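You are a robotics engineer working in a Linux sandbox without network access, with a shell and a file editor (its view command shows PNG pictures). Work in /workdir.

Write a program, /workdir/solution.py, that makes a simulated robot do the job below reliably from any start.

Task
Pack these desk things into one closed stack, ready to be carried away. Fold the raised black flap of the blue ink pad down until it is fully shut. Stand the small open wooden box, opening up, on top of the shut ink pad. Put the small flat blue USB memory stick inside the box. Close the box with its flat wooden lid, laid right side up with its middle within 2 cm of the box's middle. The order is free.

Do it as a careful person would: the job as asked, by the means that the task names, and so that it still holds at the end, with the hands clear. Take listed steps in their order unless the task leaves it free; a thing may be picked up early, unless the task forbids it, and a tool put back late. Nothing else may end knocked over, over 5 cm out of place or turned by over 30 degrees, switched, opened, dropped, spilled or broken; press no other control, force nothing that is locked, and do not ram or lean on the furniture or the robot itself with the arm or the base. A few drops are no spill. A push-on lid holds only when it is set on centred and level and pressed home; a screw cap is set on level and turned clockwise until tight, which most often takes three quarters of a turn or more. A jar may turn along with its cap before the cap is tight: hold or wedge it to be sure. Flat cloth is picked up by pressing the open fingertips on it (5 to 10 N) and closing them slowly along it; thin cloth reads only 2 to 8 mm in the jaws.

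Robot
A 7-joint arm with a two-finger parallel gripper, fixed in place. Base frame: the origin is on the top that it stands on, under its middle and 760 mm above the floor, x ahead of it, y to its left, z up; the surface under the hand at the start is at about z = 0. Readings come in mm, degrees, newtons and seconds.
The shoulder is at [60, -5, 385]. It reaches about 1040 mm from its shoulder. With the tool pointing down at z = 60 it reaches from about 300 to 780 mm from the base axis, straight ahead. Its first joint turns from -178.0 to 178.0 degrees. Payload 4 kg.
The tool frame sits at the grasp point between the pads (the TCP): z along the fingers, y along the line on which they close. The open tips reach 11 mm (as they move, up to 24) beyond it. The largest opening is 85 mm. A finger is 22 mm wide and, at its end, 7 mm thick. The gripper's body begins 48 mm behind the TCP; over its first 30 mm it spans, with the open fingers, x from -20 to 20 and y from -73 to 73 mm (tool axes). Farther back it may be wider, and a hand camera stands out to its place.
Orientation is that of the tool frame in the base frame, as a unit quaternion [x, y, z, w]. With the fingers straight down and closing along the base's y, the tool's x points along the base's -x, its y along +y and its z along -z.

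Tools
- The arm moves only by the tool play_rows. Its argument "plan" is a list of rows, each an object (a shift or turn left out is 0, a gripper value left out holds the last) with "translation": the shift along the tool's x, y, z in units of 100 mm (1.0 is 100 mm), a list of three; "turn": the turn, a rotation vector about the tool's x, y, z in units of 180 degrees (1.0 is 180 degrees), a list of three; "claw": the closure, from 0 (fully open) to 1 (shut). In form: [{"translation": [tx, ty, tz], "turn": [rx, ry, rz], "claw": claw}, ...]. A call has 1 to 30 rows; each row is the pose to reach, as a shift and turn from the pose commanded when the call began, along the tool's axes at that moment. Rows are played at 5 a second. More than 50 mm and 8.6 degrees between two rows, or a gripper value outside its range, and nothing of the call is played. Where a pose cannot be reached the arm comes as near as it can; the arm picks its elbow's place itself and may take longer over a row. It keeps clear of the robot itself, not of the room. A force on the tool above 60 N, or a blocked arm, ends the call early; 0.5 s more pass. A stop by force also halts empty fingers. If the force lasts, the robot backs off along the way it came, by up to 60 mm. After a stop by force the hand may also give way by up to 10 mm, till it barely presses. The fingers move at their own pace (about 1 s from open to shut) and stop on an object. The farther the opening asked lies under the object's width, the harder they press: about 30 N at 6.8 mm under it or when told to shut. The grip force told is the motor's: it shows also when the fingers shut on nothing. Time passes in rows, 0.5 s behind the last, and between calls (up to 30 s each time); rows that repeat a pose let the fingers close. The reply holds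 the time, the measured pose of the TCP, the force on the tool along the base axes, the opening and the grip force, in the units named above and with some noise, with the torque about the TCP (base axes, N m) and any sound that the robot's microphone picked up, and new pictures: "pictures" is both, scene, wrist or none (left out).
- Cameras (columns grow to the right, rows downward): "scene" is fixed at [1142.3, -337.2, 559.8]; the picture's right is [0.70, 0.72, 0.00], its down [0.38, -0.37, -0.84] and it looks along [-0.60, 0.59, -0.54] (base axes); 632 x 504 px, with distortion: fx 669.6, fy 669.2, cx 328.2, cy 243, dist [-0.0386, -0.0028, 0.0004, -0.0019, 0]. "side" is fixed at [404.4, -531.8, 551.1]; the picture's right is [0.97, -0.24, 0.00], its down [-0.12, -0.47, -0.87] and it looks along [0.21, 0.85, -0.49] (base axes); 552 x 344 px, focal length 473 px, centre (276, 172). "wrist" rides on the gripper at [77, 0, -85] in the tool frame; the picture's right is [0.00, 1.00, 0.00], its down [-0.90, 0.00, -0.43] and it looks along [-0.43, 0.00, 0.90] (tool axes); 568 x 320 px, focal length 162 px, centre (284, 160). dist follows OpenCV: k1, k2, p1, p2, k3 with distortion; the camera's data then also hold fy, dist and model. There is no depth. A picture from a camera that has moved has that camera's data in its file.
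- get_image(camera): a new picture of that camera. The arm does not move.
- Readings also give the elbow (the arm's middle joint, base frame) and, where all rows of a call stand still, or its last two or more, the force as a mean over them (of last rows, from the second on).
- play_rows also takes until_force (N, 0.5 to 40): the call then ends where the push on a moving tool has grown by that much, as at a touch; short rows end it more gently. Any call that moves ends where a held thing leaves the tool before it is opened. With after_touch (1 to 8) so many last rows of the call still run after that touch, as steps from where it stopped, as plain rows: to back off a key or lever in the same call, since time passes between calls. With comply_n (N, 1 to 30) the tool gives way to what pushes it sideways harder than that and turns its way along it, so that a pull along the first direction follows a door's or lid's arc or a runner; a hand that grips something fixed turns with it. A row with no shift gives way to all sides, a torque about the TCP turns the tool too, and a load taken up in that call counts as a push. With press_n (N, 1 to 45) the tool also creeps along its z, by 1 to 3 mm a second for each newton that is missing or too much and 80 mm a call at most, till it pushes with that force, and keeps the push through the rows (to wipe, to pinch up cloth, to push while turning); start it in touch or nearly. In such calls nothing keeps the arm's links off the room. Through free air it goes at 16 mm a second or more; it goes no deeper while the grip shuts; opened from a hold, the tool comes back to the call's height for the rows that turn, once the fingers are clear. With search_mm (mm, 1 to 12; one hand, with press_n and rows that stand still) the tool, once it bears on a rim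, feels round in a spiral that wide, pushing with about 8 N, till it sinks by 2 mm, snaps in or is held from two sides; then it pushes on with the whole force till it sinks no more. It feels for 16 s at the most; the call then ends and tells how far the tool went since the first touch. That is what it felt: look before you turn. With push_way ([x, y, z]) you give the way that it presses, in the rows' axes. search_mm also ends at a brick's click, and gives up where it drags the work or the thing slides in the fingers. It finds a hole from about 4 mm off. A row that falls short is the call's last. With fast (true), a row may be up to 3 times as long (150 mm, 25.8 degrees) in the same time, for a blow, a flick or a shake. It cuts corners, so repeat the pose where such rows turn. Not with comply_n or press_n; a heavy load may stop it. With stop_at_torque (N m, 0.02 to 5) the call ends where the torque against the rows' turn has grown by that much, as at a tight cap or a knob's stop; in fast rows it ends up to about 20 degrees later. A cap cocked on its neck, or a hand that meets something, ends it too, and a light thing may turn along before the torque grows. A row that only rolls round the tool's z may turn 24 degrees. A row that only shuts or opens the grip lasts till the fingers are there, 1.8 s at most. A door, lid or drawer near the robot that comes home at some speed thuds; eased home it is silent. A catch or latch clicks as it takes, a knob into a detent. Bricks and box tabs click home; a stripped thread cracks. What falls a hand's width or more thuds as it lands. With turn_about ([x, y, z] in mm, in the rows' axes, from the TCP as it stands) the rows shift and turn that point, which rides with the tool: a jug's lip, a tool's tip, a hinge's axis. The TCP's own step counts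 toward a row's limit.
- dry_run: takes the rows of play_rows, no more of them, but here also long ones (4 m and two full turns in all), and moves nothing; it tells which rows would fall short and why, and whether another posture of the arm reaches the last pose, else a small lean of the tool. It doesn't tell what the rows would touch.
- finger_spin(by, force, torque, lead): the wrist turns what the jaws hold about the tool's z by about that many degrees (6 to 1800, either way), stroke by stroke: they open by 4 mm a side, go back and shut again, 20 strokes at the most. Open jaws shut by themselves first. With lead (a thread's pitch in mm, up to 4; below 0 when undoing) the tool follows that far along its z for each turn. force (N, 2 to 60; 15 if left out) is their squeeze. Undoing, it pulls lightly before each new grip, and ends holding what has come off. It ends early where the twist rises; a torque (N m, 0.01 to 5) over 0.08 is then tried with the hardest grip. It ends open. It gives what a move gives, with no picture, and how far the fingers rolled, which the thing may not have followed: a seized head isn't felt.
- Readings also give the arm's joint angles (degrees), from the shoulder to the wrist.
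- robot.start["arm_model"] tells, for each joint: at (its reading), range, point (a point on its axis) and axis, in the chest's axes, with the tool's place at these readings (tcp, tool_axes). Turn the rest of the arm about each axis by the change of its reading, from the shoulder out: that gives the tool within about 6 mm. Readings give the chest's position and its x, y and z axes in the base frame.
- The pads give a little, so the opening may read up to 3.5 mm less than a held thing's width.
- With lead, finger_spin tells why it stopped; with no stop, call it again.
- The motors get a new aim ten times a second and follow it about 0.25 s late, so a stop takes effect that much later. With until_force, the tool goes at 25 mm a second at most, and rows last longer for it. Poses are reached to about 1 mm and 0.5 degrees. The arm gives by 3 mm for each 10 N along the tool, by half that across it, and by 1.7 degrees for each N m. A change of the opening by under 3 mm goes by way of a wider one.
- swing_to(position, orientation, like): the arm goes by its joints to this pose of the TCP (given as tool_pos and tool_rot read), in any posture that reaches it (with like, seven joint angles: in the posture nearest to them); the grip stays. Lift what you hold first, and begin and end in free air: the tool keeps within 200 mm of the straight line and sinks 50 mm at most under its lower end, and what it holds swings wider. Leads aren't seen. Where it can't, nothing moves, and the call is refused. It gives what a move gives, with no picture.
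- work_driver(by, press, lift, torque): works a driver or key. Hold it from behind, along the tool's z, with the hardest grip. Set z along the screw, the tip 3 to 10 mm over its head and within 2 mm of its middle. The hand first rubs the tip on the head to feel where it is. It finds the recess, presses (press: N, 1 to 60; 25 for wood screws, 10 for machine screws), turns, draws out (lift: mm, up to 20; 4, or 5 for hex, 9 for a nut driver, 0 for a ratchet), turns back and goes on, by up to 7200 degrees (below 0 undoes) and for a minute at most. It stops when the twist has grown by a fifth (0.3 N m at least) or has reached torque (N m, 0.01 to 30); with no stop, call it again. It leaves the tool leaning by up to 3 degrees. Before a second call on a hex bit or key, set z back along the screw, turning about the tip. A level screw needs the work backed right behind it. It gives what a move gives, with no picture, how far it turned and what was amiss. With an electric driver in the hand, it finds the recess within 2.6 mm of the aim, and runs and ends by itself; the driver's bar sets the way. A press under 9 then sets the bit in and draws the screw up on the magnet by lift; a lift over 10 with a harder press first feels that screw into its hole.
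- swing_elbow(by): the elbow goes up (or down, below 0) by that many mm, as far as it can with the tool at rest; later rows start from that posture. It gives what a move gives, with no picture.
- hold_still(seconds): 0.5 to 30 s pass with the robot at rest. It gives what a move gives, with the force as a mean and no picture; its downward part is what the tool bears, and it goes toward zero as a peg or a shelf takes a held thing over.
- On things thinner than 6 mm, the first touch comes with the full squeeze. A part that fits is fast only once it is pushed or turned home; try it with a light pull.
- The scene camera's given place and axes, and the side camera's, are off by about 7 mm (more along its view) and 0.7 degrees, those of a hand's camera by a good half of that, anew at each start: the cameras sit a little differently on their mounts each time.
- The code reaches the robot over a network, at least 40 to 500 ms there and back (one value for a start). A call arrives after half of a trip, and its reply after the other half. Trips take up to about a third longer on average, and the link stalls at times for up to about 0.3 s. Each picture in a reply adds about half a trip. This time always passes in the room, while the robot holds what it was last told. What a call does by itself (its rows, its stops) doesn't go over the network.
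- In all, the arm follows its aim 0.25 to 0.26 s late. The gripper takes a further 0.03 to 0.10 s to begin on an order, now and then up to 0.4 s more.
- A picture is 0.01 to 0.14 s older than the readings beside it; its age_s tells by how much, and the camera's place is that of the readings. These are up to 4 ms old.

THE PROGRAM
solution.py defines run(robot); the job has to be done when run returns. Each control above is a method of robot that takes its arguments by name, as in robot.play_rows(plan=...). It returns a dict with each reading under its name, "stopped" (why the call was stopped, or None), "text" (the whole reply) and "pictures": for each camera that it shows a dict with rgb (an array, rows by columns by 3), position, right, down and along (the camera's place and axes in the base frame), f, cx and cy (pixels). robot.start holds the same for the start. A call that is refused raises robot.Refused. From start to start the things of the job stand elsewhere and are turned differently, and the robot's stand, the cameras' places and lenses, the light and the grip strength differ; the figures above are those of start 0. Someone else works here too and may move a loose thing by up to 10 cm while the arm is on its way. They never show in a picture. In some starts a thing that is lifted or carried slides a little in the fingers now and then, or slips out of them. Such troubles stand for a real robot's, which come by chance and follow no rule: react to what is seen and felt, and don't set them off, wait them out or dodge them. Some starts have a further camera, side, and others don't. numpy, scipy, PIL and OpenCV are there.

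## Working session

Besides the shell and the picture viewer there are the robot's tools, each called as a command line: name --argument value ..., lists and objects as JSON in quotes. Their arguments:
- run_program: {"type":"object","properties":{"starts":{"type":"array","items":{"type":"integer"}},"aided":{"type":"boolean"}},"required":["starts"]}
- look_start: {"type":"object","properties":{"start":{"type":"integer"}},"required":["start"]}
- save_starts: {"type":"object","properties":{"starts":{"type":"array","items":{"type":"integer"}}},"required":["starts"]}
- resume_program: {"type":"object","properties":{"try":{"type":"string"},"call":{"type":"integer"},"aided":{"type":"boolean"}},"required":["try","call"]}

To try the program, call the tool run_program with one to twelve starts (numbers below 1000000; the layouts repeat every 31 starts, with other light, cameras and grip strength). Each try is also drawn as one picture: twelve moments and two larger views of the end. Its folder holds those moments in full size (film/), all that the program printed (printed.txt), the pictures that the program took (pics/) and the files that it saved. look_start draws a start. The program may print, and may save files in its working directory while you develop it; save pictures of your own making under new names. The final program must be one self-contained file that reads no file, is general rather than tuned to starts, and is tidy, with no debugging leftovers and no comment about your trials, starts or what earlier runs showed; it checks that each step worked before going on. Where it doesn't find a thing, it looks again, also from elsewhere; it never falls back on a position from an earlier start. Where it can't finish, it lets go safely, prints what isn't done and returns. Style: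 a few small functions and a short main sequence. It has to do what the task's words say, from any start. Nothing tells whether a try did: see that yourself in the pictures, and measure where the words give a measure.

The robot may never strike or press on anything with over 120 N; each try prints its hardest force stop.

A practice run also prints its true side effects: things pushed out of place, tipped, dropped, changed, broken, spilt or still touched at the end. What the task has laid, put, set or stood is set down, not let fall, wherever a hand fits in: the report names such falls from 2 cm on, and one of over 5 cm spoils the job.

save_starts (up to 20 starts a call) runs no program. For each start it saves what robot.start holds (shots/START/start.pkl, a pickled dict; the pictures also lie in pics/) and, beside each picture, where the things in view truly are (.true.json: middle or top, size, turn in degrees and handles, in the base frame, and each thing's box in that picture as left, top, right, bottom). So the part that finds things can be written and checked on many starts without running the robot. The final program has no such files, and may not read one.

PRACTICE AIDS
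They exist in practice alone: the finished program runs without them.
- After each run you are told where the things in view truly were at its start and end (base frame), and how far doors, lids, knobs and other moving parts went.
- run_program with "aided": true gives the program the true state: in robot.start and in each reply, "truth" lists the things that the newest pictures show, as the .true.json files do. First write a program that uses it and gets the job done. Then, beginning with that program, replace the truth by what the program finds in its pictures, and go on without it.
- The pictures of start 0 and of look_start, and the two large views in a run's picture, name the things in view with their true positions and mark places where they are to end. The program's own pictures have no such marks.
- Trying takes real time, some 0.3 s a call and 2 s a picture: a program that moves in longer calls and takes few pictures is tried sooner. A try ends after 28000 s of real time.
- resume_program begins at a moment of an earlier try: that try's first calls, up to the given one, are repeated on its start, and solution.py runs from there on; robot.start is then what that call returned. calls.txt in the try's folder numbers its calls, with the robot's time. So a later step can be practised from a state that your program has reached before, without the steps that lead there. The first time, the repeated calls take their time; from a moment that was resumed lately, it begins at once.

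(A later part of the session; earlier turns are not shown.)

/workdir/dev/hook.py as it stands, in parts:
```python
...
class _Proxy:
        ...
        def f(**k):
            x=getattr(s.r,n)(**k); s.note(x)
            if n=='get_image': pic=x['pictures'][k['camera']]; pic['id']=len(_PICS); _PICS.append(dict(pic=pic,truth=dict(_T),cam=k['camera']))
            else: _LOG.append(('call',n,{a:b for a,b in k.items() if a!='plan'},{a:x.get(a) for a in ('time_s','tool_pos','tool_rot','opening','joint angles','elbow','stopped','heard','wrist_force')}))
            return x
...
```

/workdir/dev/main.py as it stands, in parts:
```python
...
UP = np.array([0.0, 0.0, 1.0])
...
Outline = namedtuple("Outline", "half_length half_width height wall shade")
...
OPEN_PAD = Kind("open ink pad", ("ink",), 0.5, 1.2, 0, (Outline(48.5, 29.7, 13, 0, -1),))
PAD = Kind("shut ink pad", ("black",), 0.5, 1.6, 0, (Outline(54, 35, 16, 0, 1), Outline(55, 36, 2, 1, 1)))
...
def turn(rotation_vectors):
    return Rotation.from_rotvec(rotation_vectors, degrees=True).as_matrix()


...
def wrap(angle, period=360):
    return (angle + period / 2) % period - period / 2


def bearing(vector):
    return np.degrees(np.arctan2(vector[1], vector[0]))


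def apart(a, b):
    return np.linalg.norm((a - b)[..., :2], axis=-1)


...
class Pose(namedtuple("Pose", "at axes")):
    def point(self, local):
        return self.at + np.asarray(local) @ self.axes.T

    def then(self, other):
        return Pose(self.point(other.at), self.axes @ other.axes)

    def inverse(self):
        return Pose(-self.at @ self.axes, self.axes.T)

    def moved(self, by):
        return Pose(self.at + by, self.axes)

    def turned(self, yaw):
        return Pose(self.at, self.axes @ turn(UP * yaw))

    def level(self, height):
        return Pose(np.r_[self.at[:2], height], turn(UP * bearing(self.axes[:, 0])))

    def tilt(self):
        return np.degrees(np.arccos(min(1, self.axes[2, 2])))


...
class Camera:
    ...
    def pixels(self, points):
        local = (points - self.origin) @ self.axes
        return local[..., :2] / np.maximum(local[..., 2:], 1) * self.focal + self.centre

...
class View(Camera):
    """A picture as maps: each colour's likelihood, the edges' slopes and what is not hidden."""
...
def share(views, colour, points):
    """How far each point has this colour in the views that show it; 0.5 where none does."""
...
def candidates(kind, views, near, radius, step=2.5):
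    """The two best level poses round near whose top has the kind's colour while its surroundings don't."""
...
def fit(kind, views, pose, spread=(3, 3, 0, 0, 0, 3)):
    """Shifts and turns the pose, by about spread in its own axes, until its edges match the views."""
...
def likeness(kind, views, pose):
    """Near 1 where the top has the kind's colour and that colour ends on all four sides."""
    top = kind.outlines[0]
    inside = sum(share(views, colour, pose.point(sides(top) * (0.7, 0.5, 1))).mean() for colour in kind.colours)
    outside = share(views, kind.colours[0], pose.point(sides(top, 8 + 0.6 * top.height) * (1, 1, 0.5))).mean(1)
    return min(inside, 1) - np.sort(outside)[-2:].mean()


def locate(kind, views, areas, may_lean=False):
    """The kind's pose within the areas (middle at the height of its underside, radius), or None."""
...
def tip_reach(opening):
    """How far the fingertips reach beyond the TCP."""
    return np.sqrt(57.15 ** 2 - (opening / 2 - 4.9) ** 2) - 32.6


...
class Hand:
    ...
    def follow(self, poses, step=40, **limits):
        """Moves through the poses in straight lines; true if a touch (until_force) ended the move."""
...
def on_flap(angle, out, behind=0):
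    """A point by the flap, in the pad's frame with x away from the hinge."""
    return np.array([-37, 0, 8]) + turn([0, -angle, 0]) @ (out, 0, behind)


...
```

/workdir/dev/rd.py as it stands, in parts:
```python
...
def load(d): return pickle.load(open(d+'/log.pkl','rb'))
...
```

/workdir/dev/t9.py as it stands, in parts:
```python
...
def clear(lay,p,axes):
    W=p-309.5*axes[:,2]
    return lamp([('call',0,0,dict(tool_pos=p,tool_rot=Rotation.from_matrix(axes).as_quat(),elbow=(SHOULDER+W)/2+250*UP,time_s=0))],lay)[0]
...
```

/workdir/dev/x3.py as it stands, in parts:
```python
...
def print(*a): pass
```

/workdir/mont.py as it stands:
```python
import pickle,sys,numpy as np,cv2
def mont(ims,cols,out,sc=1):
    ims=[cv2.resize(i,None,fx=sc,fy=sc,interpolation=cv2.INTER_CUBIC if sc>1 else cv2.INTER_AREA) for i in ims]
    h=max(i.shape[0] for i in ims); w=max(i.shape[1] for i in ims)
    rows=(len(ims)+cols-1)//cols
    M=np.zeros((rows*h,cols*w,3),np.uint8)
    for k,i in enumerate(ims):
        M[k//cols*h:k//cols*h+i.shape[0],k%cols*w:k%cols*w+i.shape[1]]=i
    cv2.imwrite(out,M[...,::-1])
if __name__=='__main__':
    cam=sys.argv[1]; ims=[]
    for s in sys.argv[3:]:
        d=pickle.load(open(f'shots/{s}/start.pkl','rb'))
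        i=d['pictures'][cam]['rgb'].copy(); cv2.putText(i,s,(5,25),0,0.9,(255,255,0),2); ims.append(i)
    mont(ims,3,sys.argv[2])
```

run_program --starts '[195,192,17,29,7]' --aided true

```text
start 195: the program ran to its end; ended at 334 s after 265 calls; force stops 0; side effects: none; picture: runs/026_start195/film.png
truly, at the start (base frame, mm): ink pad lid middle [667.0, 196.0, 41.0], turned to 110.1 degrees (shut 0.0, open 180.0); wooden card box middle [830.0, 217.0, 12.0], turned 173.0 degrees; ink pad middle [645.0, 246.0, 7.0], turned -157.0 degrees; blue memory stick middle [820.0, 92.0, 5.0], turned 0.0 degrees; wooden lid middle [784.0, 10.0, 4.0], turned 0.0 degrees; keyboard middle [330.0, 235.0, 13.0], turned 1.0 degrees
truly, at the end (base frame, mm): ink pad lid middle [646.0, 244.0, 23.0], turned to 15.3 degrees (shut 0.0, open 180.0); wooden card box middle [830.0, 217.0, 12.0], turned 173.0 degrees; ink pad middle [645.0, 246.0, 7.0], turned -157.0 degrees; blue memory stick middle [820.0, 92.0, 5.0], turned 0.0 degrees; wooden lid middle [784.0, 10.0, 4.0], turned 0.0 degrees; battery pack middle [510.0, 400.0, 28.0], turned 0.0 degrees; battery pack middle [500.0, 470.0, 28.0], turned 10.0 degrees; microfibre cloth middle [777.0, 469.0, 3.0]; spray bottle trigger middle [605.0, 537.0, 180.0], turned to -0.0 degrees (shut 0.0, open 20.0); battery charger middle [420.0, 450.0, 17.0], turned 0.0 degrees; spray bottle middle [575.0, 545.0, 112.0], turned 165.0 degrees; keyboard middle [330.0, 235.0, 13.0], turned 1.0 degrees; water bottle middle [670.0, 580.0, 107.0], turned 0.0 degrees; orange memory stick middle [320.0, 358.0, 5.0], turned 20.0 degrees; lid middle [670.0, 580.0, 210.0], turned 0.0 degrees; sponge middle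 [1060.0, 225.0, 16.0]
truly, parts that move: ink pad lid turns from 0 (shut) to 180 (open) degrees: 110.1 at the start, 15.3 to 110.1 on the way, 15.3 at the end; spray bottle trigger turns from 0 (shut) to 20 (open) degrees: -0 at the start, -0 to -0 on the way, -0 at the end; backup key slides from 0 (shut) to 2 (open) mm: -0 at the start, -0 to -0 on the way, -0 at the end

start 192: the program ran to its end; ended at 360 s after 261 calls; force stops 0; side effects: none; picture: runs/026_start192/film.png
truly, at the start (base frame, mm): ink pad lid middle [646.0, 232.0, 1.0], turned to 110.1 degrees (shut 0.0, open 180.0); wooden card box middle [483.0, 151.0, -28.0], turned -149.0 degrees; ink pad middle [669.0, 182.0, -33.0], turned 24.0 degrees; blue memory stick middle [480.0, 308.0, -35.0], turned 180.0 degrees; wooden lid middle [707.0, 283.0, -36.0], turned 180.0 degrees; sponge middle [240.0, 175.0, -24.0]
truly, at the end (base frame, mm): ink pad lid middle [668.0, 184.0, -16.0], turned to 16.5 degrees (shut 0.0, open 180.0); wooden card box middle [483.0, 151.0, -28.0], turned -149.0 degrees; ink pad middle [669.0, 182.0, -33.0], turned 24.0 degrees; blue memory stick middle [480.0, 308.0, -35.0], turned 180.0 degrees; wooden lid middle [707.0, 283.0, -36.0], turned 180.0 degrees; battery pack middle [790.0, 0.0, -12.0], turned 180.0 degrees; microfibre cloth middle [523.0, -69.0, -37.0]; battery pack middle [800.0, -70.0, -12.0], turned -170.0 degrees; spray bottle trigger middle [695.0, -137.0, 140.0], turned to -0.0 degrees (shut 0.0, open 20.0); spray bottle middle [725.0, -145.0, 72.0], turned -15.0 degrees; battery charger middle [880.0, -50.0, -23.0], turned 180.0 degrees; keyboard middle [970.0, 165.0, -27.0], turned -179.0 degrees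; water bottle middle [630.0, -180.0, 67.0], turned 180.0 degrees; lid middle [630.0, -180.0, 170.0], turned 180.0 degrees; sponge middle [240.0, 175.0, -24.0]
truly, parts that move: ink pad lid turns from 0 (shut) to 180 (open) degrees: 110.1 at the start, 16.5 to 110.1 on the way, 16.5 at the end; spray bottle trigger turns from 0 (shut) to 20 (open) degrees: -0 at the start, -0 to -0 on the way, -0 at the end

start 17: the program ran to its end; ended at 379 s after 282 calls; force stops 0; side effects: none; picture: runs/026_start17/film.png
truly, at the start (base frame, mm): ink pad lid middle [410.0, 254.0, 41.0], turned to 110.1 degrees (shut 0.0, open 180.0); wooden card box middle [615.0, 291.0, 12.0], turned 32.0 degrees; ink pad middle [454.0, 286.0, 7.0], turned 126.0 degrees; blue memory stick middle [620.0, 92.0, 5.0], turned 0.0 degrees; wooden lid middle [412.0, 57.0, 4.0], turned 0.0 degrees; spray bottle trigger middle [405.0, 537.0, 180.0], turned to -0.0 degrees (shut 0.0, open 20.0); lid middle [470.0, 580.0, 210.0], turned 0.0 degrees; battery pack middle [310.0, 400.0, 28.0], turned 0.0 degrees; spray bottle middle [375.0, 545.0, 112.0], turned 165.0 degrees; microfibre cloth middle [577.0, 469.0, 3.0]; water bottle middle [470.0, 580.0, 107.0], turned 0.0 degrees; battery pack middle [300.0, 470.0, 28.0], turned 10.0 degrees; desk mains plug middle [580.0, 688.0, 170.0], turned 0.0 degrees; battery charger middle [220.0, 450.0, 17.0], turned 0.0 degrees; cordless desk lamp middle [790.0, 501.0, 228.0], turned 0.0 degrees
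truly, at the end (base frame, mm): ink pad lid middle [453.0, 286.0, 18.0], turned to 7.5 degrees (shut 0.0, open 180.0); wooden card box middle [615.0, 291.0, 12.0], turned 32.0 degrees; ink pad middle [454.0, 286.0, 7.0], turned 126.0 degrees; blue memory stick middle [620.0, 92.0, 5.0], turned 0.0 degrees; wooden lid middle [412.0, 57.0, 4.0], turned 0.0 degrees; battery pack middle [310.0, 400.0, 28.0], turned 0.0 degrees; microfibre cloth middle [577.0, 469.0, 3.0]; battery pack middle [300.0, 470.0, 28.0], turned 10.0 degrees; spray bottle trigger middle [405.0, 537.0, 180.0], turned to -0.0 degrees (shut 0.0, open 20.0); spray bottle middle [375.0, 545.0, 112.0], turned 165.0 degrees; water bottle middle [470.0, 580.0, 107.0], turned 0.0 degrees; battery charger middle [220.0, 450.0, 17.0], turned 0.0 degrees; lid middle [470.0, 580.0, 210.0], turned 0.0 degrees; keyboard middle [130.0, 235.0, 13.0], turned 1.0 degrees; orange memory stick middle [120.0, 358.0, 5.0], turned 20.0 degrees; desk mains cord middle [617.0, 637.0, 13.0]
truly, parts that move: ink pad lid turns from 0 (shut) to 180 (open) degrees: 110.1 at the start, 7.5 to 110.1 on the way, 7.5 at the end; spray bottle trigger turns from 0 (shut) to 20 (open) degrees: -0 at the start, -0 to -0 on the way, -0 at the end

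start 29: the program ran to its end; ended at 355 s after 262 calls; force stops 0; side effects: none; picture: runs/026_start29/film.png
truly, at the start (base frame, mm): ink pad lid middle [383.0, 145.0, 41.0], turned to 110.1 degrees (shut 0.0, open 180.0); wooden card box middle [440.0, 300.0, 12.0], turned 0.0 degrees; ink pad middle [382.0, 200.0, 7.0], turned -178.0 degrees; blue memory stick middle [420.0, 92.0, 5.0], turned 0.0 degrees; wooden lid middle [408.0, -17.0, 4.0], turned 0.0 degrees; sponge middle [660.0, 225.0, 16.0]; microfibre cloth middle [377.0, 469.0, 3.0]; lid middle [270.0, 580.0, 210.0], turned 0.0 degrees; spray bottle trigger middle [205.0, 537.0, 180.0], turned to -0.0 degrees (shut 0.0, open 20.0); cordless desk lamp middle [590.0, 501.0, 228.0], turned 0.0 degrees; water bottle middle [270.0, 580.0, 107.0], turned 0.0 degrees; battery pack middle [110.0, 400.0, 28.0], turned 0.0 degrees
truly, at the end (base frame, mm): ink pad lid middle [382.0, 199.0, 19.0], turned to 8.5 degrees (shut 0.0, open 180.0); wooden card box middle [440.0, 300.0, 12.0], turned 0.0 degrees; ink pad middle [382.0, 200.0, 7.0], turned -178.0 degrees; blue memory stick middle [420.0, 92.0, 5.0], turned 0.0 degrees; wooden lid middle [408.0, -17.0, 4.0], turned 0.0 degrees; sponge middle [660.0, 225.0, 16.0]; microfibre cloth middle [377.0, 469.0, 3.0]; battery pack middle [110.0, 400.0, 28.0], turned 0.0 degrees; spray bottle trigger middle [205.0, 537.0, 180.0], turned to -0.0 degrees (shut 0.0, open 20.0); cordless desk lamp middle [590.0, 501.0, 228.0], turned 0.0 degrees; water bottle middle [270.0, 580.0, 107.0], turned 0.0 degrees; battery pack middle [100.0, 470.0, 28.0], turned 10.0 degrees; lid middle [270.0, 580.0, 210.0], turned 0.0 degrees; spray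 bottle middle [175.0, 545.0, 112.0], turned 165.0 degrees
truly, parts that move: ink pad lid turns from 0 (shut) to 180 (open) degrees: 110.1 at the start, 8.5 to 110.1 on the way, 8.5 at the end; spray bottle trigger turns from 0 (shut) to 20 (open) degrees: -0 at the start, -0 to -0 on the way, -0 at the end

start 7: the program ran to its end; ended at 403 s after 262 calls; force stops 0; side effects: none; picture: runs/026_start7/film.png
truly, at the start (base frame, mm): ink pad lid middle [586.0, 254.0, 41.0], turned to 110.1 degrees (shut 0.0, open 180.0); wooden card box middle [640.0, 300.0, 12.0], turned 0.0 degrees; ink pad middle [597.0, 200.0, 7.0], turned 11.0 degrees; blue memory stick middle [620.0, 92.0, 5.0], turned 0.0 degrees; wooden lid middle [487.0, 34.0, 4.0], turned 0.0 degrees; spray bottle trigger middle [405.0, 537.0, 180.0], turned to -0.0 degrees (shut 0.0, open 20.0); lid middle [470.0, 580.0, 210.0], turned 0.0 degrees; battery pack middle [310.0, 400.0, 28.0], turned 0.0 degrees; spray bottle middle [375.0, 545.0, 112.0], turned 165.0 degrees; water bottle middle [470.0, 580.0, 107.0], turned 0.0 degrees; battery pack middle [300.0, 470.0, 28.0], turned 10.0 degrees; microfibre cloth middle [577.0, 469.0, 3.0]; battery charger middle [220.0, 450.0, 17.0], turned 0.0 degrees; desk mains plug middle [580.0, 688.0, 170.0], turned 0.0 degrees; keyboard middle [130.0, 235.0, 13.0], turned 1.0 degrees; orange memory stick middle [120.0, 358.0, 5.0], turned 20.0 degrees
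truly, at the end (base frame, mm): ink pad lid middle [597.0, 202.0, 23.0], turned to 14.6 degrees (shut 0.0, open 180.0); wooden card box middle [640.0, 300.0, 12.0], turned 0.0 degrees; ink pad middle [597.0, 200.0, 7.0], turned 11.0 degrees; blue memory stick middle [620.0, 92.0, 5.0], turned 0.0 degrees; wooden lid middle [487.0, 34.0, 4.0], turned 0.0 degrees; sponge middle [860.0, 225.0, 16.0]; microfibre cloth middle [577.0, 469.0, 3.0]; battery pack middle [310.0, 400.0, 28.0], turned 0.0 degrees; spray bottle trigger middle [405.0, 537.0, 180.0], turned to -0.0 degrees (shut 0.0, open 20.0); water bottle middle [470.0, 580.0, 107.0], turned 0.0 degrees; battery pack middle [300.0, 470.0, 28.0], turned 10.0 degrees; cordless desk lamp middle [790.0, 501.0, 228.0], turned 0.0 degrees; lid middle [470.0, 580.0, 210.0], turned 0.0 degrees; spray bottle middle [375.0, 545.0, 112.0], turned 165.0 degrees
truly, parts that move: ink pad lid turns from 0 (shut) to 180 (open) degrees: 110.1 at the start, 14.6 to 110.1 on the way, 14.6 at the end; spray bottle trigger turns from 0 (shut) to 20 (open) degrees: -0 at the start, -0 to -0 on the way, -0 at the end
```

```bash
cd /workdir && cat > dev/x6.py <<'EOF'

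def run(robot):
    hand=Hand(robot)
    def show(tag):
        r=robot.get_image(camera='scene'); t=r['truth']; t=t.get('things',t) if isinstance(t,dict) else t; T={x['name']:x for x in t}
        print(tag,r['time_s'],hand.pose.at.round(),T['ink pad']['centre'],T['ink pad']['yaw'],T['ink pad']['tilt'],T['ink pad lid']['now']); return T
    T=show('start')
    front=Pose(np.array([645.,246,0]),turn(UP*113)); axes=hand.pose.axes
    print(front.inverse().then(hand.pose).at.round(1),(front.axes.T@axes).round(2).tolist())
    for a in range(110,9,-10):
        p=front.point(on_flap(a,58,8)-(11,0,0))
        hand.follow([Pose(p-tip_reach(0)*axes[:,2],axes)],step=12,until_force=8); show(a)
EOF
cat dev/main.py dev/x6.py > solution.py
```

```text
(no output)
```

resume_program --try "025_start195" --call 42 --aided true

```text
start 195: the program crashed; ended at 65 s after 1 calls; force stops 0; side effects: none; picture: runs/027_start195/film.png
truly, at the start (base frame, mm): ink pad lid middle [667.0, 196.0, 41.0], turned to 110.1 degrees (shut 0.0, open 180.0); wooden card box middle [830.0, 217.0, 12.0], turned 173.0 degrees; ink pad middle [645.0, 246.0, 7.0], turned -157.0 degrees; blue memory stick middle [820.0, 92.0, 5.0], turned 0.0 degrees; wooden lid middle [784.0, 10.0, 4.0], turned 0.0 degrees; keyboard middle [330.0, 235.0, 13.0], turned 1.0 degrees
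truly, at the end (base frame, mm): ink pad lid middle [667.0, 196.0, 41.0], turned to 110.1 degrees (shut 0.0, open 180.0); wooden card box middle [830.0, 217.0, 12.0], turned 173.0 degrees; ink pad middle [645.0, 246.0, 7.0], turned -157.0 degrees; blue memory stick middle [820.0, 92.0, 5.0], turned 0.0 degrees; wooden lid middle [784.0, 10.0, 4.0], turned 0.0 degrees; battery pack middle [510.0, 400.0, 28.0], turned 0.0 degrees; microfibre cloth middle [777.0, 469.0, 3.0]; battery pack middle [500.0, 470.0, 28.0], turned 10.0 degrees; keyboard middle [330.0, 235.0, 13.0], turned 1.0 degrees; sponge middle [1060.0, 225.0, 16.0]; battery charger middle [420.0, 450.0, 17.0], turned 0.0 degrees; spray bottle trigger middle [605.0, 537.0, 180.0], turned to -0.0 degrees (shut 0.0, open 20.0); spray bottle middle [575.0, 545.0, 112.0], turned 165.0 degrees; orange memory stick middle [320.0, 358.0, 5.0], turned 20.0 degrees; water bottle middle [670.0, 580.0, 107.0], turned 0.0 degrees; lid middle [670.0, 580.0, 210.0], turned 0.0 degrees
truly, parts that move: ink pad lid turns from 0 (shut) to 180 (open) degrees: 110.1 at the start, 110.1 to 110.1 on the way, 110.1 at the end; spray bottle trigger turns from 0 (shut) to 20 (open) degrees: -0 at the start, -0 to -0 on the way, -0 at the end
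Traceback (most recent call last):
  File "solution.py", line 819, in run
    T=show('start')
  File "solution.py", line 818, in show
    print(tag,r['time_s'],hand.pose.at.round(),T['ink pad']['centre'],T['ink pad']['yaw'],T['ink pad']['tilt'],T['ink pad lid']['now']); return T
              ~^^^^^^^^^^
KeyError: 'time_s'
```

```bash
cd /workdir && sed -i "s/r\['time_s'\],//; s/    T=show('start')/    T=show('start'); hand.set_opening(0); show('shut')/" dev/x6.py && cat dev/main.py dev/x6.py > solution.py
```

```text
(no output)
```

resume_program --try "025_start195" --call 42 --aided true

```text
start 195: the program ran to its end; ended at 80 s after 25 calls; force stops 0; side effects: ink pad was pushed out of place; picture: runs/028_start195/film.png
truly, at the start (base frame, mm): ink pad lid middle [667.0, 196.0, 41.0], turned to 110.1 degrees (shut 0.0, open 180.0); wooden card box middle [830.0, 217.0, 12.0], turned 173.0 degrees; ink pad middle [645.0, 246.0, 7.0], turned -157.0 degrees; blue memory stick middle [820.0, 92.0, 5.0], turned 0.0 degrees; wooden lid middle [784.0, 10.0, 4.0], turned 0.0 degrees; keyboard middle [330.0, 235.0, 13.0], turned 1.0 degrees
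truly, at the end (base frame, mm): ink pad lid middle [703.0, 275.0, 39.0], turned to 46.4 degrees (shut 0.0, open 180.0); wooden card box middle [830.0, 217.0, 12.0], turned 173.0 degrees; ink pad middle [702.0, 290.0, 7.0], turned -176.0 degrees; blue memory stick middle [820.0, 92.0, 5.0], turned 0.0 degrees; wooden lid middle [784.0, 10.0, 4.0], turned 0.0 degrees; battery pack middle [510.0, 400.0, 28.0], turned 0.0 degrees; microfibre cloth middle [777.0, 469.0, 3.0]; battery pack middle [500.0, 470.0, 28.0], turned 10.0 degrees; battery charger middle [420.0, 450.0, 17.0], turned 0.0 degrees; spray bottle middle [575.0, 545.0, 112.0], turned 165.0 degrees; keyboard middle [330.0, 235.0, 13.0], turned 1.0 degrees; spray bottle trigger middle [605.0, 537.0, 180.0], turned to -0.0 degrees (shut 0.0, open 20.0); water bottle middle [670.0, 580.0, 107.0], turned 0.0 degrees; orange memory stick middle [320.0, 358.0, 5.0], turned 20.0 degrees; lid middle [670.0, 580.0, 210.0], turned 0.0 degrees; sponge middle [1060.0, 225.0, 16.0]
truly, parts that move: ink pad lid turns from 0 (shut) to 180 (open) degrees: 110.1 at the start, 46.4 to 110.1 on the way, 46.4 at the end; spray bottle trigger turns from 0 (shut) to 20 (open) degrees: -0 at the start, -0 to -0 on the way, -0 at the end
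start [685. 157.  83.] [645.0, 246.0, 7.0] -157.0 0 110.1
shut [685. 157.  83.] [645.0, 246.0, 7.0] -157.0 0 110.1
[-97.9  -1.8  83.1] [[-1.0, -0.01, 0.0], [-0.01, 1.0, -0.03], [-0.0, -0.03, -1.0]]
110 [673. 177.  84.] [704.0, 283.0, 7.0] -169.0 0 110.1
100 [669. 185.  89.] [704.0, 283.0, 7.0] -169.0 0 110.1
90 [666. 194.  90.] [703.0, 284.0, 7.0] -169.0 0 109.2
80 [663. 203.  92.] [703.0, 285.0, 7.0] -171.0 0 104.1
70 [658. 212.  90.] [703.0, 286.0, 7.0] -172.0 0 98.1
60 [654. 223.  86.] [703.0, 287.0, 7.0] -172.0 0 89.9
50 [651. 230.  82.] [702.0, 289.0, 7.0] -174.0 0 84.7
40 [647. 237.  76.] [702.0, 289.0, 7.0] -174.0 0 80.4
30 [645. 244.  68.] [702.0, 290.0, 7.0] -175.0 0 71.8
20 [643. 250.  60.] [702.0, 290.0, 7.0] -176.0 0 59.8
10 [641. 253.  50.] [702.0, 290.0, 7.0] -176.0 0 46.4
```

```bash
cd /workdir
cat > dev/ev6.py <<'EOF'
import sys; sys.path[:0]=['dev','.']
from rd import *
import main
def sets(pattern='runs/026_start*'):
    for d in sorted(glob.glob(pattern)):
        D=load(d)
        for e in D['log']:
            if e[0]=='set':
                views=[View(D['pics'][v[1]]['pic'],v[2]) for v in e[2]]; T=D['pics'][e[2][-1][1]]['truth']
                t=T['ink pad']; front=Pose(np.array(t['centre'],float)-7*UP,turn(UP*(t['yaw']-90)))
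                yield d[9:],e[1],views,np.r_[e[3][1][:2],e[4]],front,T['ink pad lid']['now']
def shows(views,front,angle):
    points = np.array([[on_flap(angle, out) + (0, y, 0) for y in range(-45, 46, 10)] for out in range(25, 66, 10)])
    return share(views, "black", front.point(points)).mean()
if __name__=='__main__':
    rows=[]
    for d,tag,views,near,front,angle in sets():
        p=locate(OPEN_PAD,views,[(near,200 if tag=='look' else 380)])
        s='-'
        if p:
            o=front.inverse().then(p)
            best=max((shows(views,p.turned(y),a),y,a) for y in(90,-90) for a in range(50,111,15))
            s='%s %.0f best %.2f %s %d'%(o.at[:2].round(),wrap(bearing(o.axes[:,0])-90,180),best[0],'ok' if p.turned(best[1]).axes[:,0]@front.axes[:,0]>0 else 'WRONG',best[2])
        rows.append((angle,d,tag,round(apart(near,front.at)),s))
    for r in sorted(rows): 
        if r[0]>30 or r[-1]!='-': print(*r)
EOF
python dev/ev6.py
```

```text
35.3 start29 look 9 -
35.3 start29 look 68 -
35.3 start29 survey 65 -
36.6 start17 look 4 -
36.6 start17 look 71 -
36.6 start17 survey 127 -
41.7 start195 look 8 -
41.7 start195 look 50 -
41.7 start195 survey 164 -
43.5 start7 look 2 -
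43.5 start7 look 80 -
43.5 start7 survey 46 -
45.0 start192 look 2 -
45.0 start192 look 86 -
45.0 start192 survey 97 -
49.7 start29 look 14 -
49.7 start29 look 72 -
49.7 start29 survey 65 -
50.7 start17 look 8 -
50.7 start17 look 77 [2. 1.] -0 best 0.86 ok 50
50.7 start17 survey 127 -
55.7 start195 look 4 -
55.7 start195 look 87 -
55.7 start195 survey 164 -
56.3 start7 look 6 [1. 1.] -0 best 0.77 ok 65
56.3 start7 look 83 [1. 2.] -1 best 0.68 ok 65
56.3 start7 survey 46 [2. 1.] 0 best 0.86 ok 65
57.7 start192 look 7 -
57.7 start192 look 74 -
57.7 start192 survey 97 -
61.6 start29 look 16 -
61.6 start29 look 56 -
63.3 start17 look 11 [2. 0.] -0 best 0.93 ok 65
63.3 start17 look 74 [ 2. -0.] -1 best 0.91 ok 65
68.4 start195 look 7 [ 2. -1.] 1 best 0.70 ok 65
68.4 start195 look 54 -
69.4 start7 look 15 [1. 1.] 0 best 0.71 ok 65
69.4 start7 look 90 -
69.9 start192 look 3 [ 1. -1.] 1 best 0.69 ok 65
69.9 start192 look 71 [2. 1.] 0 best 0.58 ok 65
73.8 start29 look 6 [ 2. -2.] 0 best 0.88 ok 80
73.8 start29 look 87 [ 2. -2.] 0 best 0.82 ok 80
74.9 start17 look 3 [2. 0.] -0 best 0.95 ok 80
74.9 start17 look 84 [2. 1.] 1 best 0.82 ok 80
79.4 start7 look 2 [-0.  1.] -0 best 0.85 ok 80
79.4 start7 look 85 [-1.  2.] -0 best 0.79 ok 80
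80.7 start195 look 13 [ 2. -1.] 0 best 0.76 ok 80
80.7 start195 look 69 [ 2. -1.] 0 best 0.83 ok 80
82.1 start192 look 5 [1. 1.] 1 best 0.77 ok 80
82.1 start192 look 72 -
86.9 start17 look 1 [0. 1.] 0 best 0.82 ok 80
86.9 start17 look 66 [0. 1.] -0 best 0.66 ok 80
87.1 start29 look 3 [ 2. -2.] -1 best 0.60 ok 95
87.1 start29 look 72 [ 1. -2.] -1 best 0.69 ok 95
93.0 start195 look 1 [ 1. -1.] 0 best 0.70 ok 95
93.0 start195 look 67 [ 1. -1.] 1 best 0.71 ok 95
93.8 start7 look 11 [-0.  1.] -0 best 0.90 ok 95
93.8 start7 look 84 [-0.  1.] -1 best 0.89 ok 95
95.1 start192 look 3 [-0.  1.] -0 best 0.74 ok 95
95.1 start192 look 75 [ 2. -1.] 0 best 0.77 ok 95
```

```bash
cd /workdir && cat > dev/ev7.py <<'EOF'
import sys; sys.path[:0]=['dev','.']
from ev6 import *
HINGE=np.array([0,-37.,8])
def raised(angle):
    R=turn([angle,0,0]); return Pose(HINGE-R@HINGE,R)
FLAP=PAD._replace(outlines=(Outline(54.5,35.5,15,0,1),))
def half(views,near,radius):
    guesses=list(candidates(PAD,views,near+UP*10,radius))
    fits=[]
    for score,g in guesses:
        if score<max(.2,.6*guesses[0][0]): continue
        for yaw in(0,180):
            for a in (25,60):
                fits.append(fit(FLAP,views,g.level(near[2]).turned(yaw).then(raised(a)),(4,6,5,10,0,5)))
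    out=[]
    for e,p in sorted(fits,key=lambda f:-f[0]):
        if p.axes[2,1]<0: p=p.turned(180)
        pad=p.then(raised(p.tilt()).inverse())
        out.append((e,likeness(FLAP,views,p),p.tilt(),pad))
    return out,guesses[0][0]
if __name__=='__main__':
    rows=[]
    for d,tag,views,near,front,angle in sets():
        if angle>78: continue
        out,g=half(views,near,200 if tag=='look' else 380)
        s='g%.2f'%g
        for e,l,a,pad in out[:1]:
            o=front.inverse().then(pad); s+=' e%.2f l%.2f a%.0f %s %.0f'%(e,l,a,o.at.round(),wrap(bearing(o.axes[:,1])))
        rows.append((angle,d[5:],tag[0],round(apart(near,front.at)),s))
    for r in sorted(rows): print(*r)
EOF
time python dev/ev7.py
```

```text
7.5 17 l 12 g0.82 e2.43 l0.88 a8 [ 1.  0. -2.] -0
7.5 17 l 50 g0.82 e2.24 l0.91 a8 [ 1.  1. -2.] 0
8.5 29 l 6 g0.83 e2.00 l0.87 a10 [ 1.  1. -4.] -1
8.5 29 l 81 g0.81 e2.16 l0.87 a9 [ 1. -1. -1.] -0
14.6 7 l 6 g0.87 e2.49 l0.91 a14 [ 1.  1. -1.] -0
14.6 7 l 88 g0.82 e2.64 l0.91 a16 [ 1.  1. -2.] -0
15.3 195 l 10 g0.83 e2.20 l0.89 a15 [ 1. -1. -1.] 0
15.3 195 l 77 g0.82 e2.46 l0.86 a17 [ 1. -1. -2.] 0
16.5 192 l 7 g0.85 e2.60 l0.84 a15 [ 1.  1. -0.] 0
16.5 192 l 87 g0.81 e2.49 l0.84 a15 [1. 1. 0.] 0
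20.2 29 l 11 g0.75 e2.18 l0.88 a20 [ 1. -0. -1.] -0
20.2 29 l 60 g0.77 e2.20 l0.86 a20 [ 2. -1. -0.] -0
23.1 17 l 12 g0.80 e2.16 l0.85 a22 [ 1.  0. -1.] 0
23.1 17 l 72 g0.75 e2.07 l0.85 a21 [1. 0. 0.] 0
28.1 195 l 4 g0.77 e2.26 l0.79 a27 [ 2. -1. -0.] 0
28.1 195 l 62 g0.72 e2.02 l0.74 a26 [ 1. -0. -0.] 0
29.1 7 l 7 g0.75 e2.36 l0.75 a31 [-0.  1. -3.] 0
29.1 7 l 52 g0.80 e2.48 l0.91 a27 [ 1.  1. -0.] 0
29.8 192 l 14 g0.81 e2.52 l0.84 a28 [1. 1. 1.] 1
29.8 192 l 91 g0.71 e1.91 l0.83 a26 [1. 0. 2.] 0
35.3 29 l 9 g0.71 e1.87 l0.85 a34 [ 2.  1. -1.] -1
35.3 29 l 68 g0.73 e2.14 l0.89 a34 [ 2. -0.  1.] -1
35.3 29 s 65 g0.77 e1.98 l0.90 a33 [ 2. -1. -0.] -0
36.6 17 l 4 g0.72 e2.07 l0.85 a33 [1. 0. 2.] -0
36.6 17 l 71 g0.66 e1.99 l0.80 a35 [ 1.  1. -0.] -0
36.6 17 s 127 g0.59 e1.65 l0.41 a4 [-3. -1. -9.] -180
41.7 195 l 8 g0.74 e2.16 l0.69 a39 [ 1. -0. -0.] 1
41.7 195 l 50 g0.72 e2.41 l0.83 a40 [ 2. -1. -0.] 1
41.7 195 s 164 g0.73 e2.10 l0.93 a39 [ 1. -1. -0.] 1
43.5 7 l 2 g0.50 e2.36 l0.68 a44 [-0.  1. -2.] 0
43.5 7 l 80 g0.50 e2.07 l0.61 a44 [-0.  1. -1.] 0
43.5 7 s 46 g0.54 e2.37 l0.81 a40 [1. 1. 0.] 0
45.0 192 l 2 g0.68 e2.39 l0.88 a42 [1. 0. 1.] 0
45.0 192 l 86 g0.67 e2.25 l0.72 a43 [0. 1. 1.] 0
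45.0 192 s 97 g0.76 e2.44 l0.74 a41 [0. 0. 1.] 0
49.7 29 l 14 g0.63 e2.02 l0.83 a47 [ 2. -1.  1.] 0
49.7 29 l 72 g0.47 e1.84 l0.32 a7 [ -6.  -1. -10.] -180
49.7 29 s 65 g0.67 e2.34 l0.79 a47 [ 2. -1.  1.] -1
50.7 17 l 8 g0.52 e1.26 l0.12 a6 [-128.   50.   -3.] 147
50.7 17 l 77 g0.47 e1.46 l0.13 a2 [-123.   49.    4.] -34
50.7 17 s 127 g0.50 e1.10 l0.05 a2 [-127.   49.   -0.] 146
55.7 195 l 4 g0.55 e1.99 l0.46 a51 [ 1. -0.  3.] 1
55.7 195 l 87 g0.45 e1.92 l0.35 a51 [ 1. -0. -1.] 0
55.7 195 s 164 g0.68 e2.35 l0.91 a52 [ 1. -1.  1.] 0
56.3 7 l 6 g0.29 e1.98 l0.08 a13 [ -7.   3. -11.] 179
56.3 7 l 83 g0.32 e1.96 l0.08 a1 [ -5.   1. -10.] 1
56.3 7 s 46 g0.49 e0.98 l0.05 a4 [-102. -257.   -1.] -99
57.7 192 l 7 g0.55 e2.39 l0.81 a55 [1. 1. 2.] 0
57.7 192 l 74 g0.49 e1.60 l-0.02 a1 [78. 94.  1.] 67
57.7 192 s 97 g0.66 e2.42 l0.65 a54 [1. 1. 2.] 0
61.6 29 l 16 g0.52 e1.75 l0.65 a61 [ 1. -4.  4.] -1
61.6 29 l 56 g0.65 e2.24 l0.84 a61 [ 1. -3.  3.] -1
63.3 17 l 11 g0.50 e1.16 l0.14 a5 [-146.   35.  -10.] 145
63.3 17 l 74 g0.45 e1.04 l0.01 a21 [-130.   20.  -23.] -32
68.4 195 l 7 g0.45 e1.29 l0.02 a14 [ 26. 155.  -4.] -22
68.4 195 l 54 g0.59 e2.00 l0.48 a65 [ 1. -0.  1.] 1
69.4 7 l 15 g0.30 e1.17 l0.08 a21 [-24.   4. -14.] 177
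69.4 7 l 90 g0.41 e1.67 l0.25 a4 [-7.  7. -1.] 0
69.9 192 l 3 g0.57 e1.09 l0.26 a2 [78. 93.  1.] 68
69.9 192 l 71 g0.54 e1.58 l0.00 a5 [78. 94. -1.] 68
73.8 29 l 6 g0.25 e1.90 l-0.02 a1 [  1.  -1. -10.] 180
73.8 29 l 87 g0.33 e1.72 l0.25 a71 [ 1. -4. 10.] -1
74.9 17 l 3 g0.53 e1.13 l0.50 a5 [-119.   29.   17.] -34
74.9 17 l 84 g0.46 e1.52 l-0.03 a11 [-174.   30.   -6.] 56
real	2m56.182s
user	2m58.364s
sys	0m2.614s
```

```bash
cd /workdir && cat > dev/ev7.py <<'EOF'
import sys; sys.path[:0]=['dev','.']
from ev6 import *
HINGE=np.array([0,-37.,8])
def raised(angle):
    R=turn([angle,0,0]); return Pose(HINGE-R@HINGE,R)
FLAP=PAD._replace(outlines=(Outline(54.5,35.5,15,0,1),))
DARK=PAD._replace(colours=('dark',))
def half(views,near,radius):
    for v in views: v.colour['dark']=v.colour['black']+v.colour['ink']
    guesses=list(candidates(DARK,views,near+UP*10,radius))
    fits=[]
    for score,g in guesses[:1]:
        for yaw in(0,180):
            for a in (5,25,45,60,72):
                fits.append(fit(FLAP,views,g.level(near[2]).turned(yaw).then(raised(a)),(5,6,5,5,0,5)))
    out=[]
    for e,p in sorted(fits,key=lambda f:-f[0]):
        if p.axes[2,1]<0: p=p.turned(180)
        pad=p.then(raised(p.tilt()).inverse())
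        if abs(pad.at[2]-near[2])<7: out.append((e,likeness(FLAP,views,p),p.tilt(),pad))
    return out,guesses
if __name__=='__main__':
    rows=[]
    for d,tag,views,near,front,angle in sets():
        if not 43<angle<78 or tag!='look': continue
        out,g=half(views,near,130)
        s='g%.2f %s %.0f'%(g[0][0],front.inverse().then(g[0][1]).at[:2].round(),wrap(bearing(front.inverse().then(g[0][1]).axes[:,1]),180))
        for e,l,a,pad in out[:1]:
            o=front.inverse().then(pad); s+=' e%.2f l%.2f a%.0f %s %.0f'%(e,l,a,o.at.round(),wrap(bearing(o.axes[:,1])))
        rows.append((angle,d[5:],tag[0],round(apart(near,front.at)),s))
    for r in sorted(rows): print(*r)
EOF
time python dev/ev7.py
```

```text
43.5 7 l 2 g0.71 [-1.  2.] 1 e2.36 l0.68 a44 [-0.  1. -2.] 0
43.5 7 l 80 g0.77 [2. 1.] 1 e2.07 l0.61 a44 [-0.  1. -1.] 0
45.0 192 l 2 g0.76 [-4.  1.] 0 e2.39 l0.88 a42 [1. 0. 1.] 0
45.0 192 l 86 g0.67 [-1. -1.] 0 e2.25 l0.72 a43 [1. 1. 1.] 0
49.7 29 l 14 g0.73 [-3. -4.] -2 e2.02 l0.84 a50 [ 2. -2.  1.] -1
49.7 29 l 72 g0.66 [ 3. -2.] -2 e1.88 l0.54 a48 [ 3. -2.  5.] -0
50.7 17 l 8 g0.74 [-1. -4.] 0 e2.10 l0.64 a48 [ 2. -1.  5.] -1
50.7 17 l 77 g0.74 [4. 5.] 0 e1.70 l0.51 a46 [3. 0. 5.] -0
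55.7 195 l 4 g0.73 [-4. -4.] 1 e1.99 l0.47 a51 [ 1. -0.  3.] 1
55.7 195 l 87 g0.69 [-0. -6.] 1 e1.92 l0.35 a51 [ 1. -0. -1.] 0
56.3 7 l 6 g0.72 [-1.  3.] 1 e1.67 l-0.21 a59 [-12.   1.  -6.] -179
56.3 7 l 83 g0.73 [0. 1.] 1 e1.73 l0.09 a55 [-1.  1. -2.] 0
57.7 192 l 7 g0.72 [-4. -0.] 0 e2.39 l0.81 a55 [1. 1. 2.] 0
57.7 192 l 74 g0.75 [-2.  2.] 0 e2.23 l0.80 a54 [1. 0. 2.] 0
61.6 29 l 16 g0.74 [-5. -5.] -2 e1.78 l0.65 a61 [ 1. -4.  3.] -1
61.6 29 l 56 g0.69 [-6. -8.] -2 e2.25 l0.84 a61 [ 1. -3.  3.] -1
63.3 17 l 11 g0.74 [-1. -4.] 0 e1.90 l0.16 a67 [10.  1. -1.] -0
63.3 17 l 74 g0.74 [-0. -7.] 0 e1.56 l0.10 a26 [-7. -4. -6.] 180
68.4 195 l 7 g0.72 [-1. -3.] -5 e1.44 l-0.53 a52 [-10.   5.   0.] -178
68.4 195 l 54 g0.73 [-7. -3.] 1 e2.00 l0.48 a65 [ 1. -0.  1.] 1
69.4 7 l 15 g0.63 [1. 4.] -5 e1.43 l-0.17 a51 [-11.   6.  -7.] 178
69.4 7 l 90 g0.71 [-8.  6.] 1 e1.99 l0.39 a69 [0. 4. 4.] 0
69.9 192 l 3 g0.72 [-5.  0.] 0 e2.05 l0.35 a70 [ 0.  0. -2.] 0
69.9 192 l 71 g0.63 [-1.  2.] -6 e1.46 l-0.22 a51 [-9.  3.  2.] 179
73.8 29 l 6 g0.71 [-4. -9.] -2 e1.38 l0.40 a64 [ -5. -17.  -4.] 10
73.8 29 l 87 g0.76 [-3. -8.] -2 e1.64 l0.22 a4 [-6. -8.  0.] -0
74.9 17 l 3 g0.80 [-2. -7.] 0 e2.07 l-0.04 a0 [-4. -4. -2.] 180
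74.9 17 l 84 g0.74 [-5.  8.] 6 e1.75 l0.32 a71 [-0. -3.  2.] 1
real	1m59.075s
user	1m49.407s
sys	0m2.834s
```

```bash
cd /workdir && cat > dev/ev7.py <<'EOF'
import sys; sys.path[:0]=['dev','.']
from ev6 import *
DARK=PAD._replace(colours=('dark',))
def pad_match(views, front, angle):
    corners=np.array([(1,1,1),(1,-1,1),(-1,-1,1),(-1,1,1)])
    flap=np.array([on_flap(angle,out,6)+(0,y,0) for out,y in ((0,55),(0,-55),(72,-55),(72,55))])
    total=0
    for view in views:
        drawn=np.zeros(view.clear.shape,np.uint8)
        for label,face in (1,corners*(36,55,10)),(2,corners*(30,48,13)),(1,flap):
            cv2.fillPoly(drawn,[np.int32(view.pixels(front.point(face)).round())],label)
        total+=sum(((view.colour[c]-.5)*view.clear)[drawn==k].sum() for k,c in((1,'black'),(2,'ink')))
    return total
def state(views,pad,shifts=(-6,0,6)):
    return max(((pad.turned(y).moved(pad.axes@(dx,dy,0)),a) for y in(90,-90) for dx in shifts for dy in shifts for a in range(0,111,10)),key=lambda g:pad_match(views,*g))
if __name__=='__main__':
    rows=[]
    for d,tag,views,near,front,angle in sets():
        if tag!='look': continue
        for v in views: v.colour['dark']=v.colour['black']+v.colour['ink']
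        (g,pad),(g2,_)=candidates(DARK,views,near,130)
        s='g%.2f'%g; t=time.time()
        for sh in ((0,),(-6,0,6)):
            p,a=state(views,pad,sh); o=front.inverse().then(p); s+=' | a%d %s %.0f'%(a,o.at[:2].round(),bearing(o.axes[:,0]))
        rows.append((angle,d[5:],s))
    for r in sorted(rows): print(*r)
    print(time.time()-t)
EOF
time python dev/ev7.py
```

```text
7.5 17 g0.81 | a0 [1. 2.] 0 | a0 [1. 2.] 0
7.5 17 g0.85 | a0 [1. 1.] 0 | a0 [1. 1.] 0
8.5 29 g0.79 | a0 [2. 1.] 178 | a10 [ 2. -5.] -2
8.5 29 g0.80 | a0 [3. 1.] -2 | a0 [3. 1.] -2
14.6 7 g0.75 | a10 [ 1. -2.] 1 | a10 [ 1. -2.] 1
14.6 7 g0.86 | a0 [-0. -2.] 1 | a0 [-0. -2.] 1
15.3 195 g0.73 | a10 [4. 1.] 1 | a10 [4. 1.] 1
15.3 195 g0.76 | a10 [2. 1.] 1 | a10 [2. 1.] 1
16.5 192 g0.80 | a0 [ 1. -2.] 0 | a0 [ 1. -2.] 0
16.5 192 g0.81 | a10 [ 0. -1.] 0 | a10 [ 0. -1.] 0
20.2 29 g0.67 | a20 [ 3. -1.] -2 | a20 [ 3. -1.] -2
20.2 29 g0.75 | a0 [2. 2.] -2 | a0 [2. 2.] -2
23.1 17 g0.74 | a10 [-0. -1.] 0 | a10 [-0. -1.] 0
23.1 17 g0.78 | a10 [-0. -0.] 0 | a10 [-0. -0.] 0
28.1 195 g0.65 | a20 [1. 1.] 1 | a20 [1. 1.] 1
28.1 195 g0.71 | a20 [1. 1.] 1 | a20 [1. 1.] 1
29.1 7 g0.77 | a20 [-1.  1.] 1 | a20 [-1.  1.] 1
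29.1 7 g0.78 | a20 [-1. -1.] 1 | a20 [-1. -1.] 1
29.8 192 g0.74 | a20 [-0. -1.] 0 | a20 [-0. -1.] 0
29.8 192 g0.76 | a20 [ 0. -1.] 0 | a20 [ 0. -1.] 0
35.3 29 g0.67 | a30 [-1. -2.] -2 | a30 [-1. -2.] -2
35.3 29 g0.73 | a30 [-0. -1.] -2 | a30 [-0. -1.] -2
36.6 17 g0.66 | a30 [-0. -0.] 0 | a30 [-0. -0.] 0
36.6 17 g0.75 | a30 [-2.  0.] 0 | a30 [-2.  0.] 0
41.7 195 g0.69 | a30 [-2. -0.] 1 | a30 [-2. -0.] 1
41.7 195 g0.75 | a30 [-1. -0.] 1 | a30 [-1. -0.] 1
43.5 7 g0.73 | a40 [-1.  2.] 1 | a40 [-1.  2.] 1
43.5 7 g0.77 | a40 [-1. -1.] 1 | a40 [-1. -1.] 1
45.0 192 g0.54 | a50 [ 4. -3.] -6 | a50 [4. 3.] -6
45.0 192 g0.74 | a40 [-2.  0.] 0 | a40 [-2.  0.] 0
49.7 29 g0.70 | a40 [ 1. -2.] -2 | a40 [ 1. -2.] -2
49.7 29 g0.71 | a40 [-1. -2.] -2 | a50 [ 5. -2.] -2
50.7 17 g0.75 | a40 [-3.  1.] 0 | a50 [3. 1.] 0
50.7 17 g0.78 | a50 [1. 4.] 0 | a50 [ 1. -2.] 0
55.7 195 g0.72 | a50 [ 1. -3.] 1 | a50 [ 1. -3.] 1
55.7 195 g0.77 | a50 [-0. -2.] 1 | a50 [-0. -2.] 1
56.3 7 g0.71 | a50 [-4.  1.] 1 | a50 [2. 1.] 1
56.3 7 g0.78 | a50 [-2.  1.] 1 | a50 [-2.  1.] 1
57.7 192 g0.72 | a50 [-3.  2.] 0 | a50 [-3.  2.] 0
57.7 192 g0.77 | a50 [-2.  2.] 0 | a50 [-2.  2.] 0
61.6 29 g0.66 | a60 [-1. -3.] -2 | a60 [-1. -3.] -2
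61.6 29 g0.78 | a50 [-2. -3.] -2 | a60 [ 4. -3.] -2
63.3 17 g0.74 | a60 [-3. -2.] 0 | a60 [ 3. -2.] 0
63.3 17 g0.79 | a60 [-1. -0.] 0 | a60 [-1. -0.] 0
68.4 195 g0.73 | a60 [-3.  0.] 1 | a70 [3. 0.] 1
68.4 195 g0.76 | a60 [-1. -3.] 1 | a60 [-1. -3.] 1
69.4 7 g0.69 | a70 [0. 2.] 1 | a70 [0. 2.] 1
69.4 7 g0.74 | a60 [-4.  3.] 1 | a60 [-4.  3.] 1
69.9 192 g0.67 | a70 [2. 1.] 0 | a70 [2. 1.] 0
69.9 192 g0.75 | a60 [-2.  2.] 0 | a70 [4. 2.] 0
73.8 29 g0.70 | a60 [-4. -4.] -2 | a70 [ 2. -5.] -2
73.8 29 g0.81 | a70 [ 0. -3.] -2 | a70 [ 0. -3.] -2
74.9 17 g0.79 | a70 [-3.  3.] 0 | a70 [-3.  3.] 0
74.9 17 g0.84 | a70 [-3. -0.] 0 | a70 [ 3. -0.] 0
79.4 7 g0.63 | a70 [-4.  2.] -5 | a80 [2. 1.] -5
79.4 7 g0.63 | a80 [-1.  2.] 1 | a80 [-1.  2.] 1
80.7 195 g0.68 | a70 [-3. -2.] 1 | a80 [ 3. -2.] 1
80.7 195 g0.76 | a70 [-3. -2.] 1 | a80 [ 3. -1.] 1
82.1 192 g0.69 | a80 [1. 2.] 0 | a80 [1. 2.] 0
82.1 192 g0.77 | a70 [-4.  1.] 0 | a80 [2. 1.] 0
86.9 17 g0.72 | a80 [-3.  5.] 0 | a90 [ 3. -1.] 0
86.9 17 g0.73 | a70 [-2.  2.] 0 | a70 [-2.  2.] 0
87.1 29 g0.64 | a70 [-8. -5.] 10 | a80 [-2. -4.] 10
87.1 29 g0.75 | a80 [-2. -5.] -2 | a90 [4. 0.] -2
93.0 195 g0.69 | a90 [-1. -3.] -5 | a90 [-1. -3.] -5
93.0 195 g0.78 | a90 [-4. -3.] 1 | a90 [ 2. -2.] 1
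93.8 7 g0.63 | a90 [-3.  2.] 1 | a90 [-3.  2.] 1
93.8 7 g0.67 | a90 [-6.  3.] 1 | a90 [0. 3.] 1
95.1 192 g0.66 | a80 [-8.  2.] 0 | a90 [-2.  2.] 0
95.1 192 g0.84 | a90 [-4.  1.] 0 | a90 [2. 1.] 0
0.6496982574462891
real	1m25.906s
user	1m24.647s
sys	0m0.968s
```

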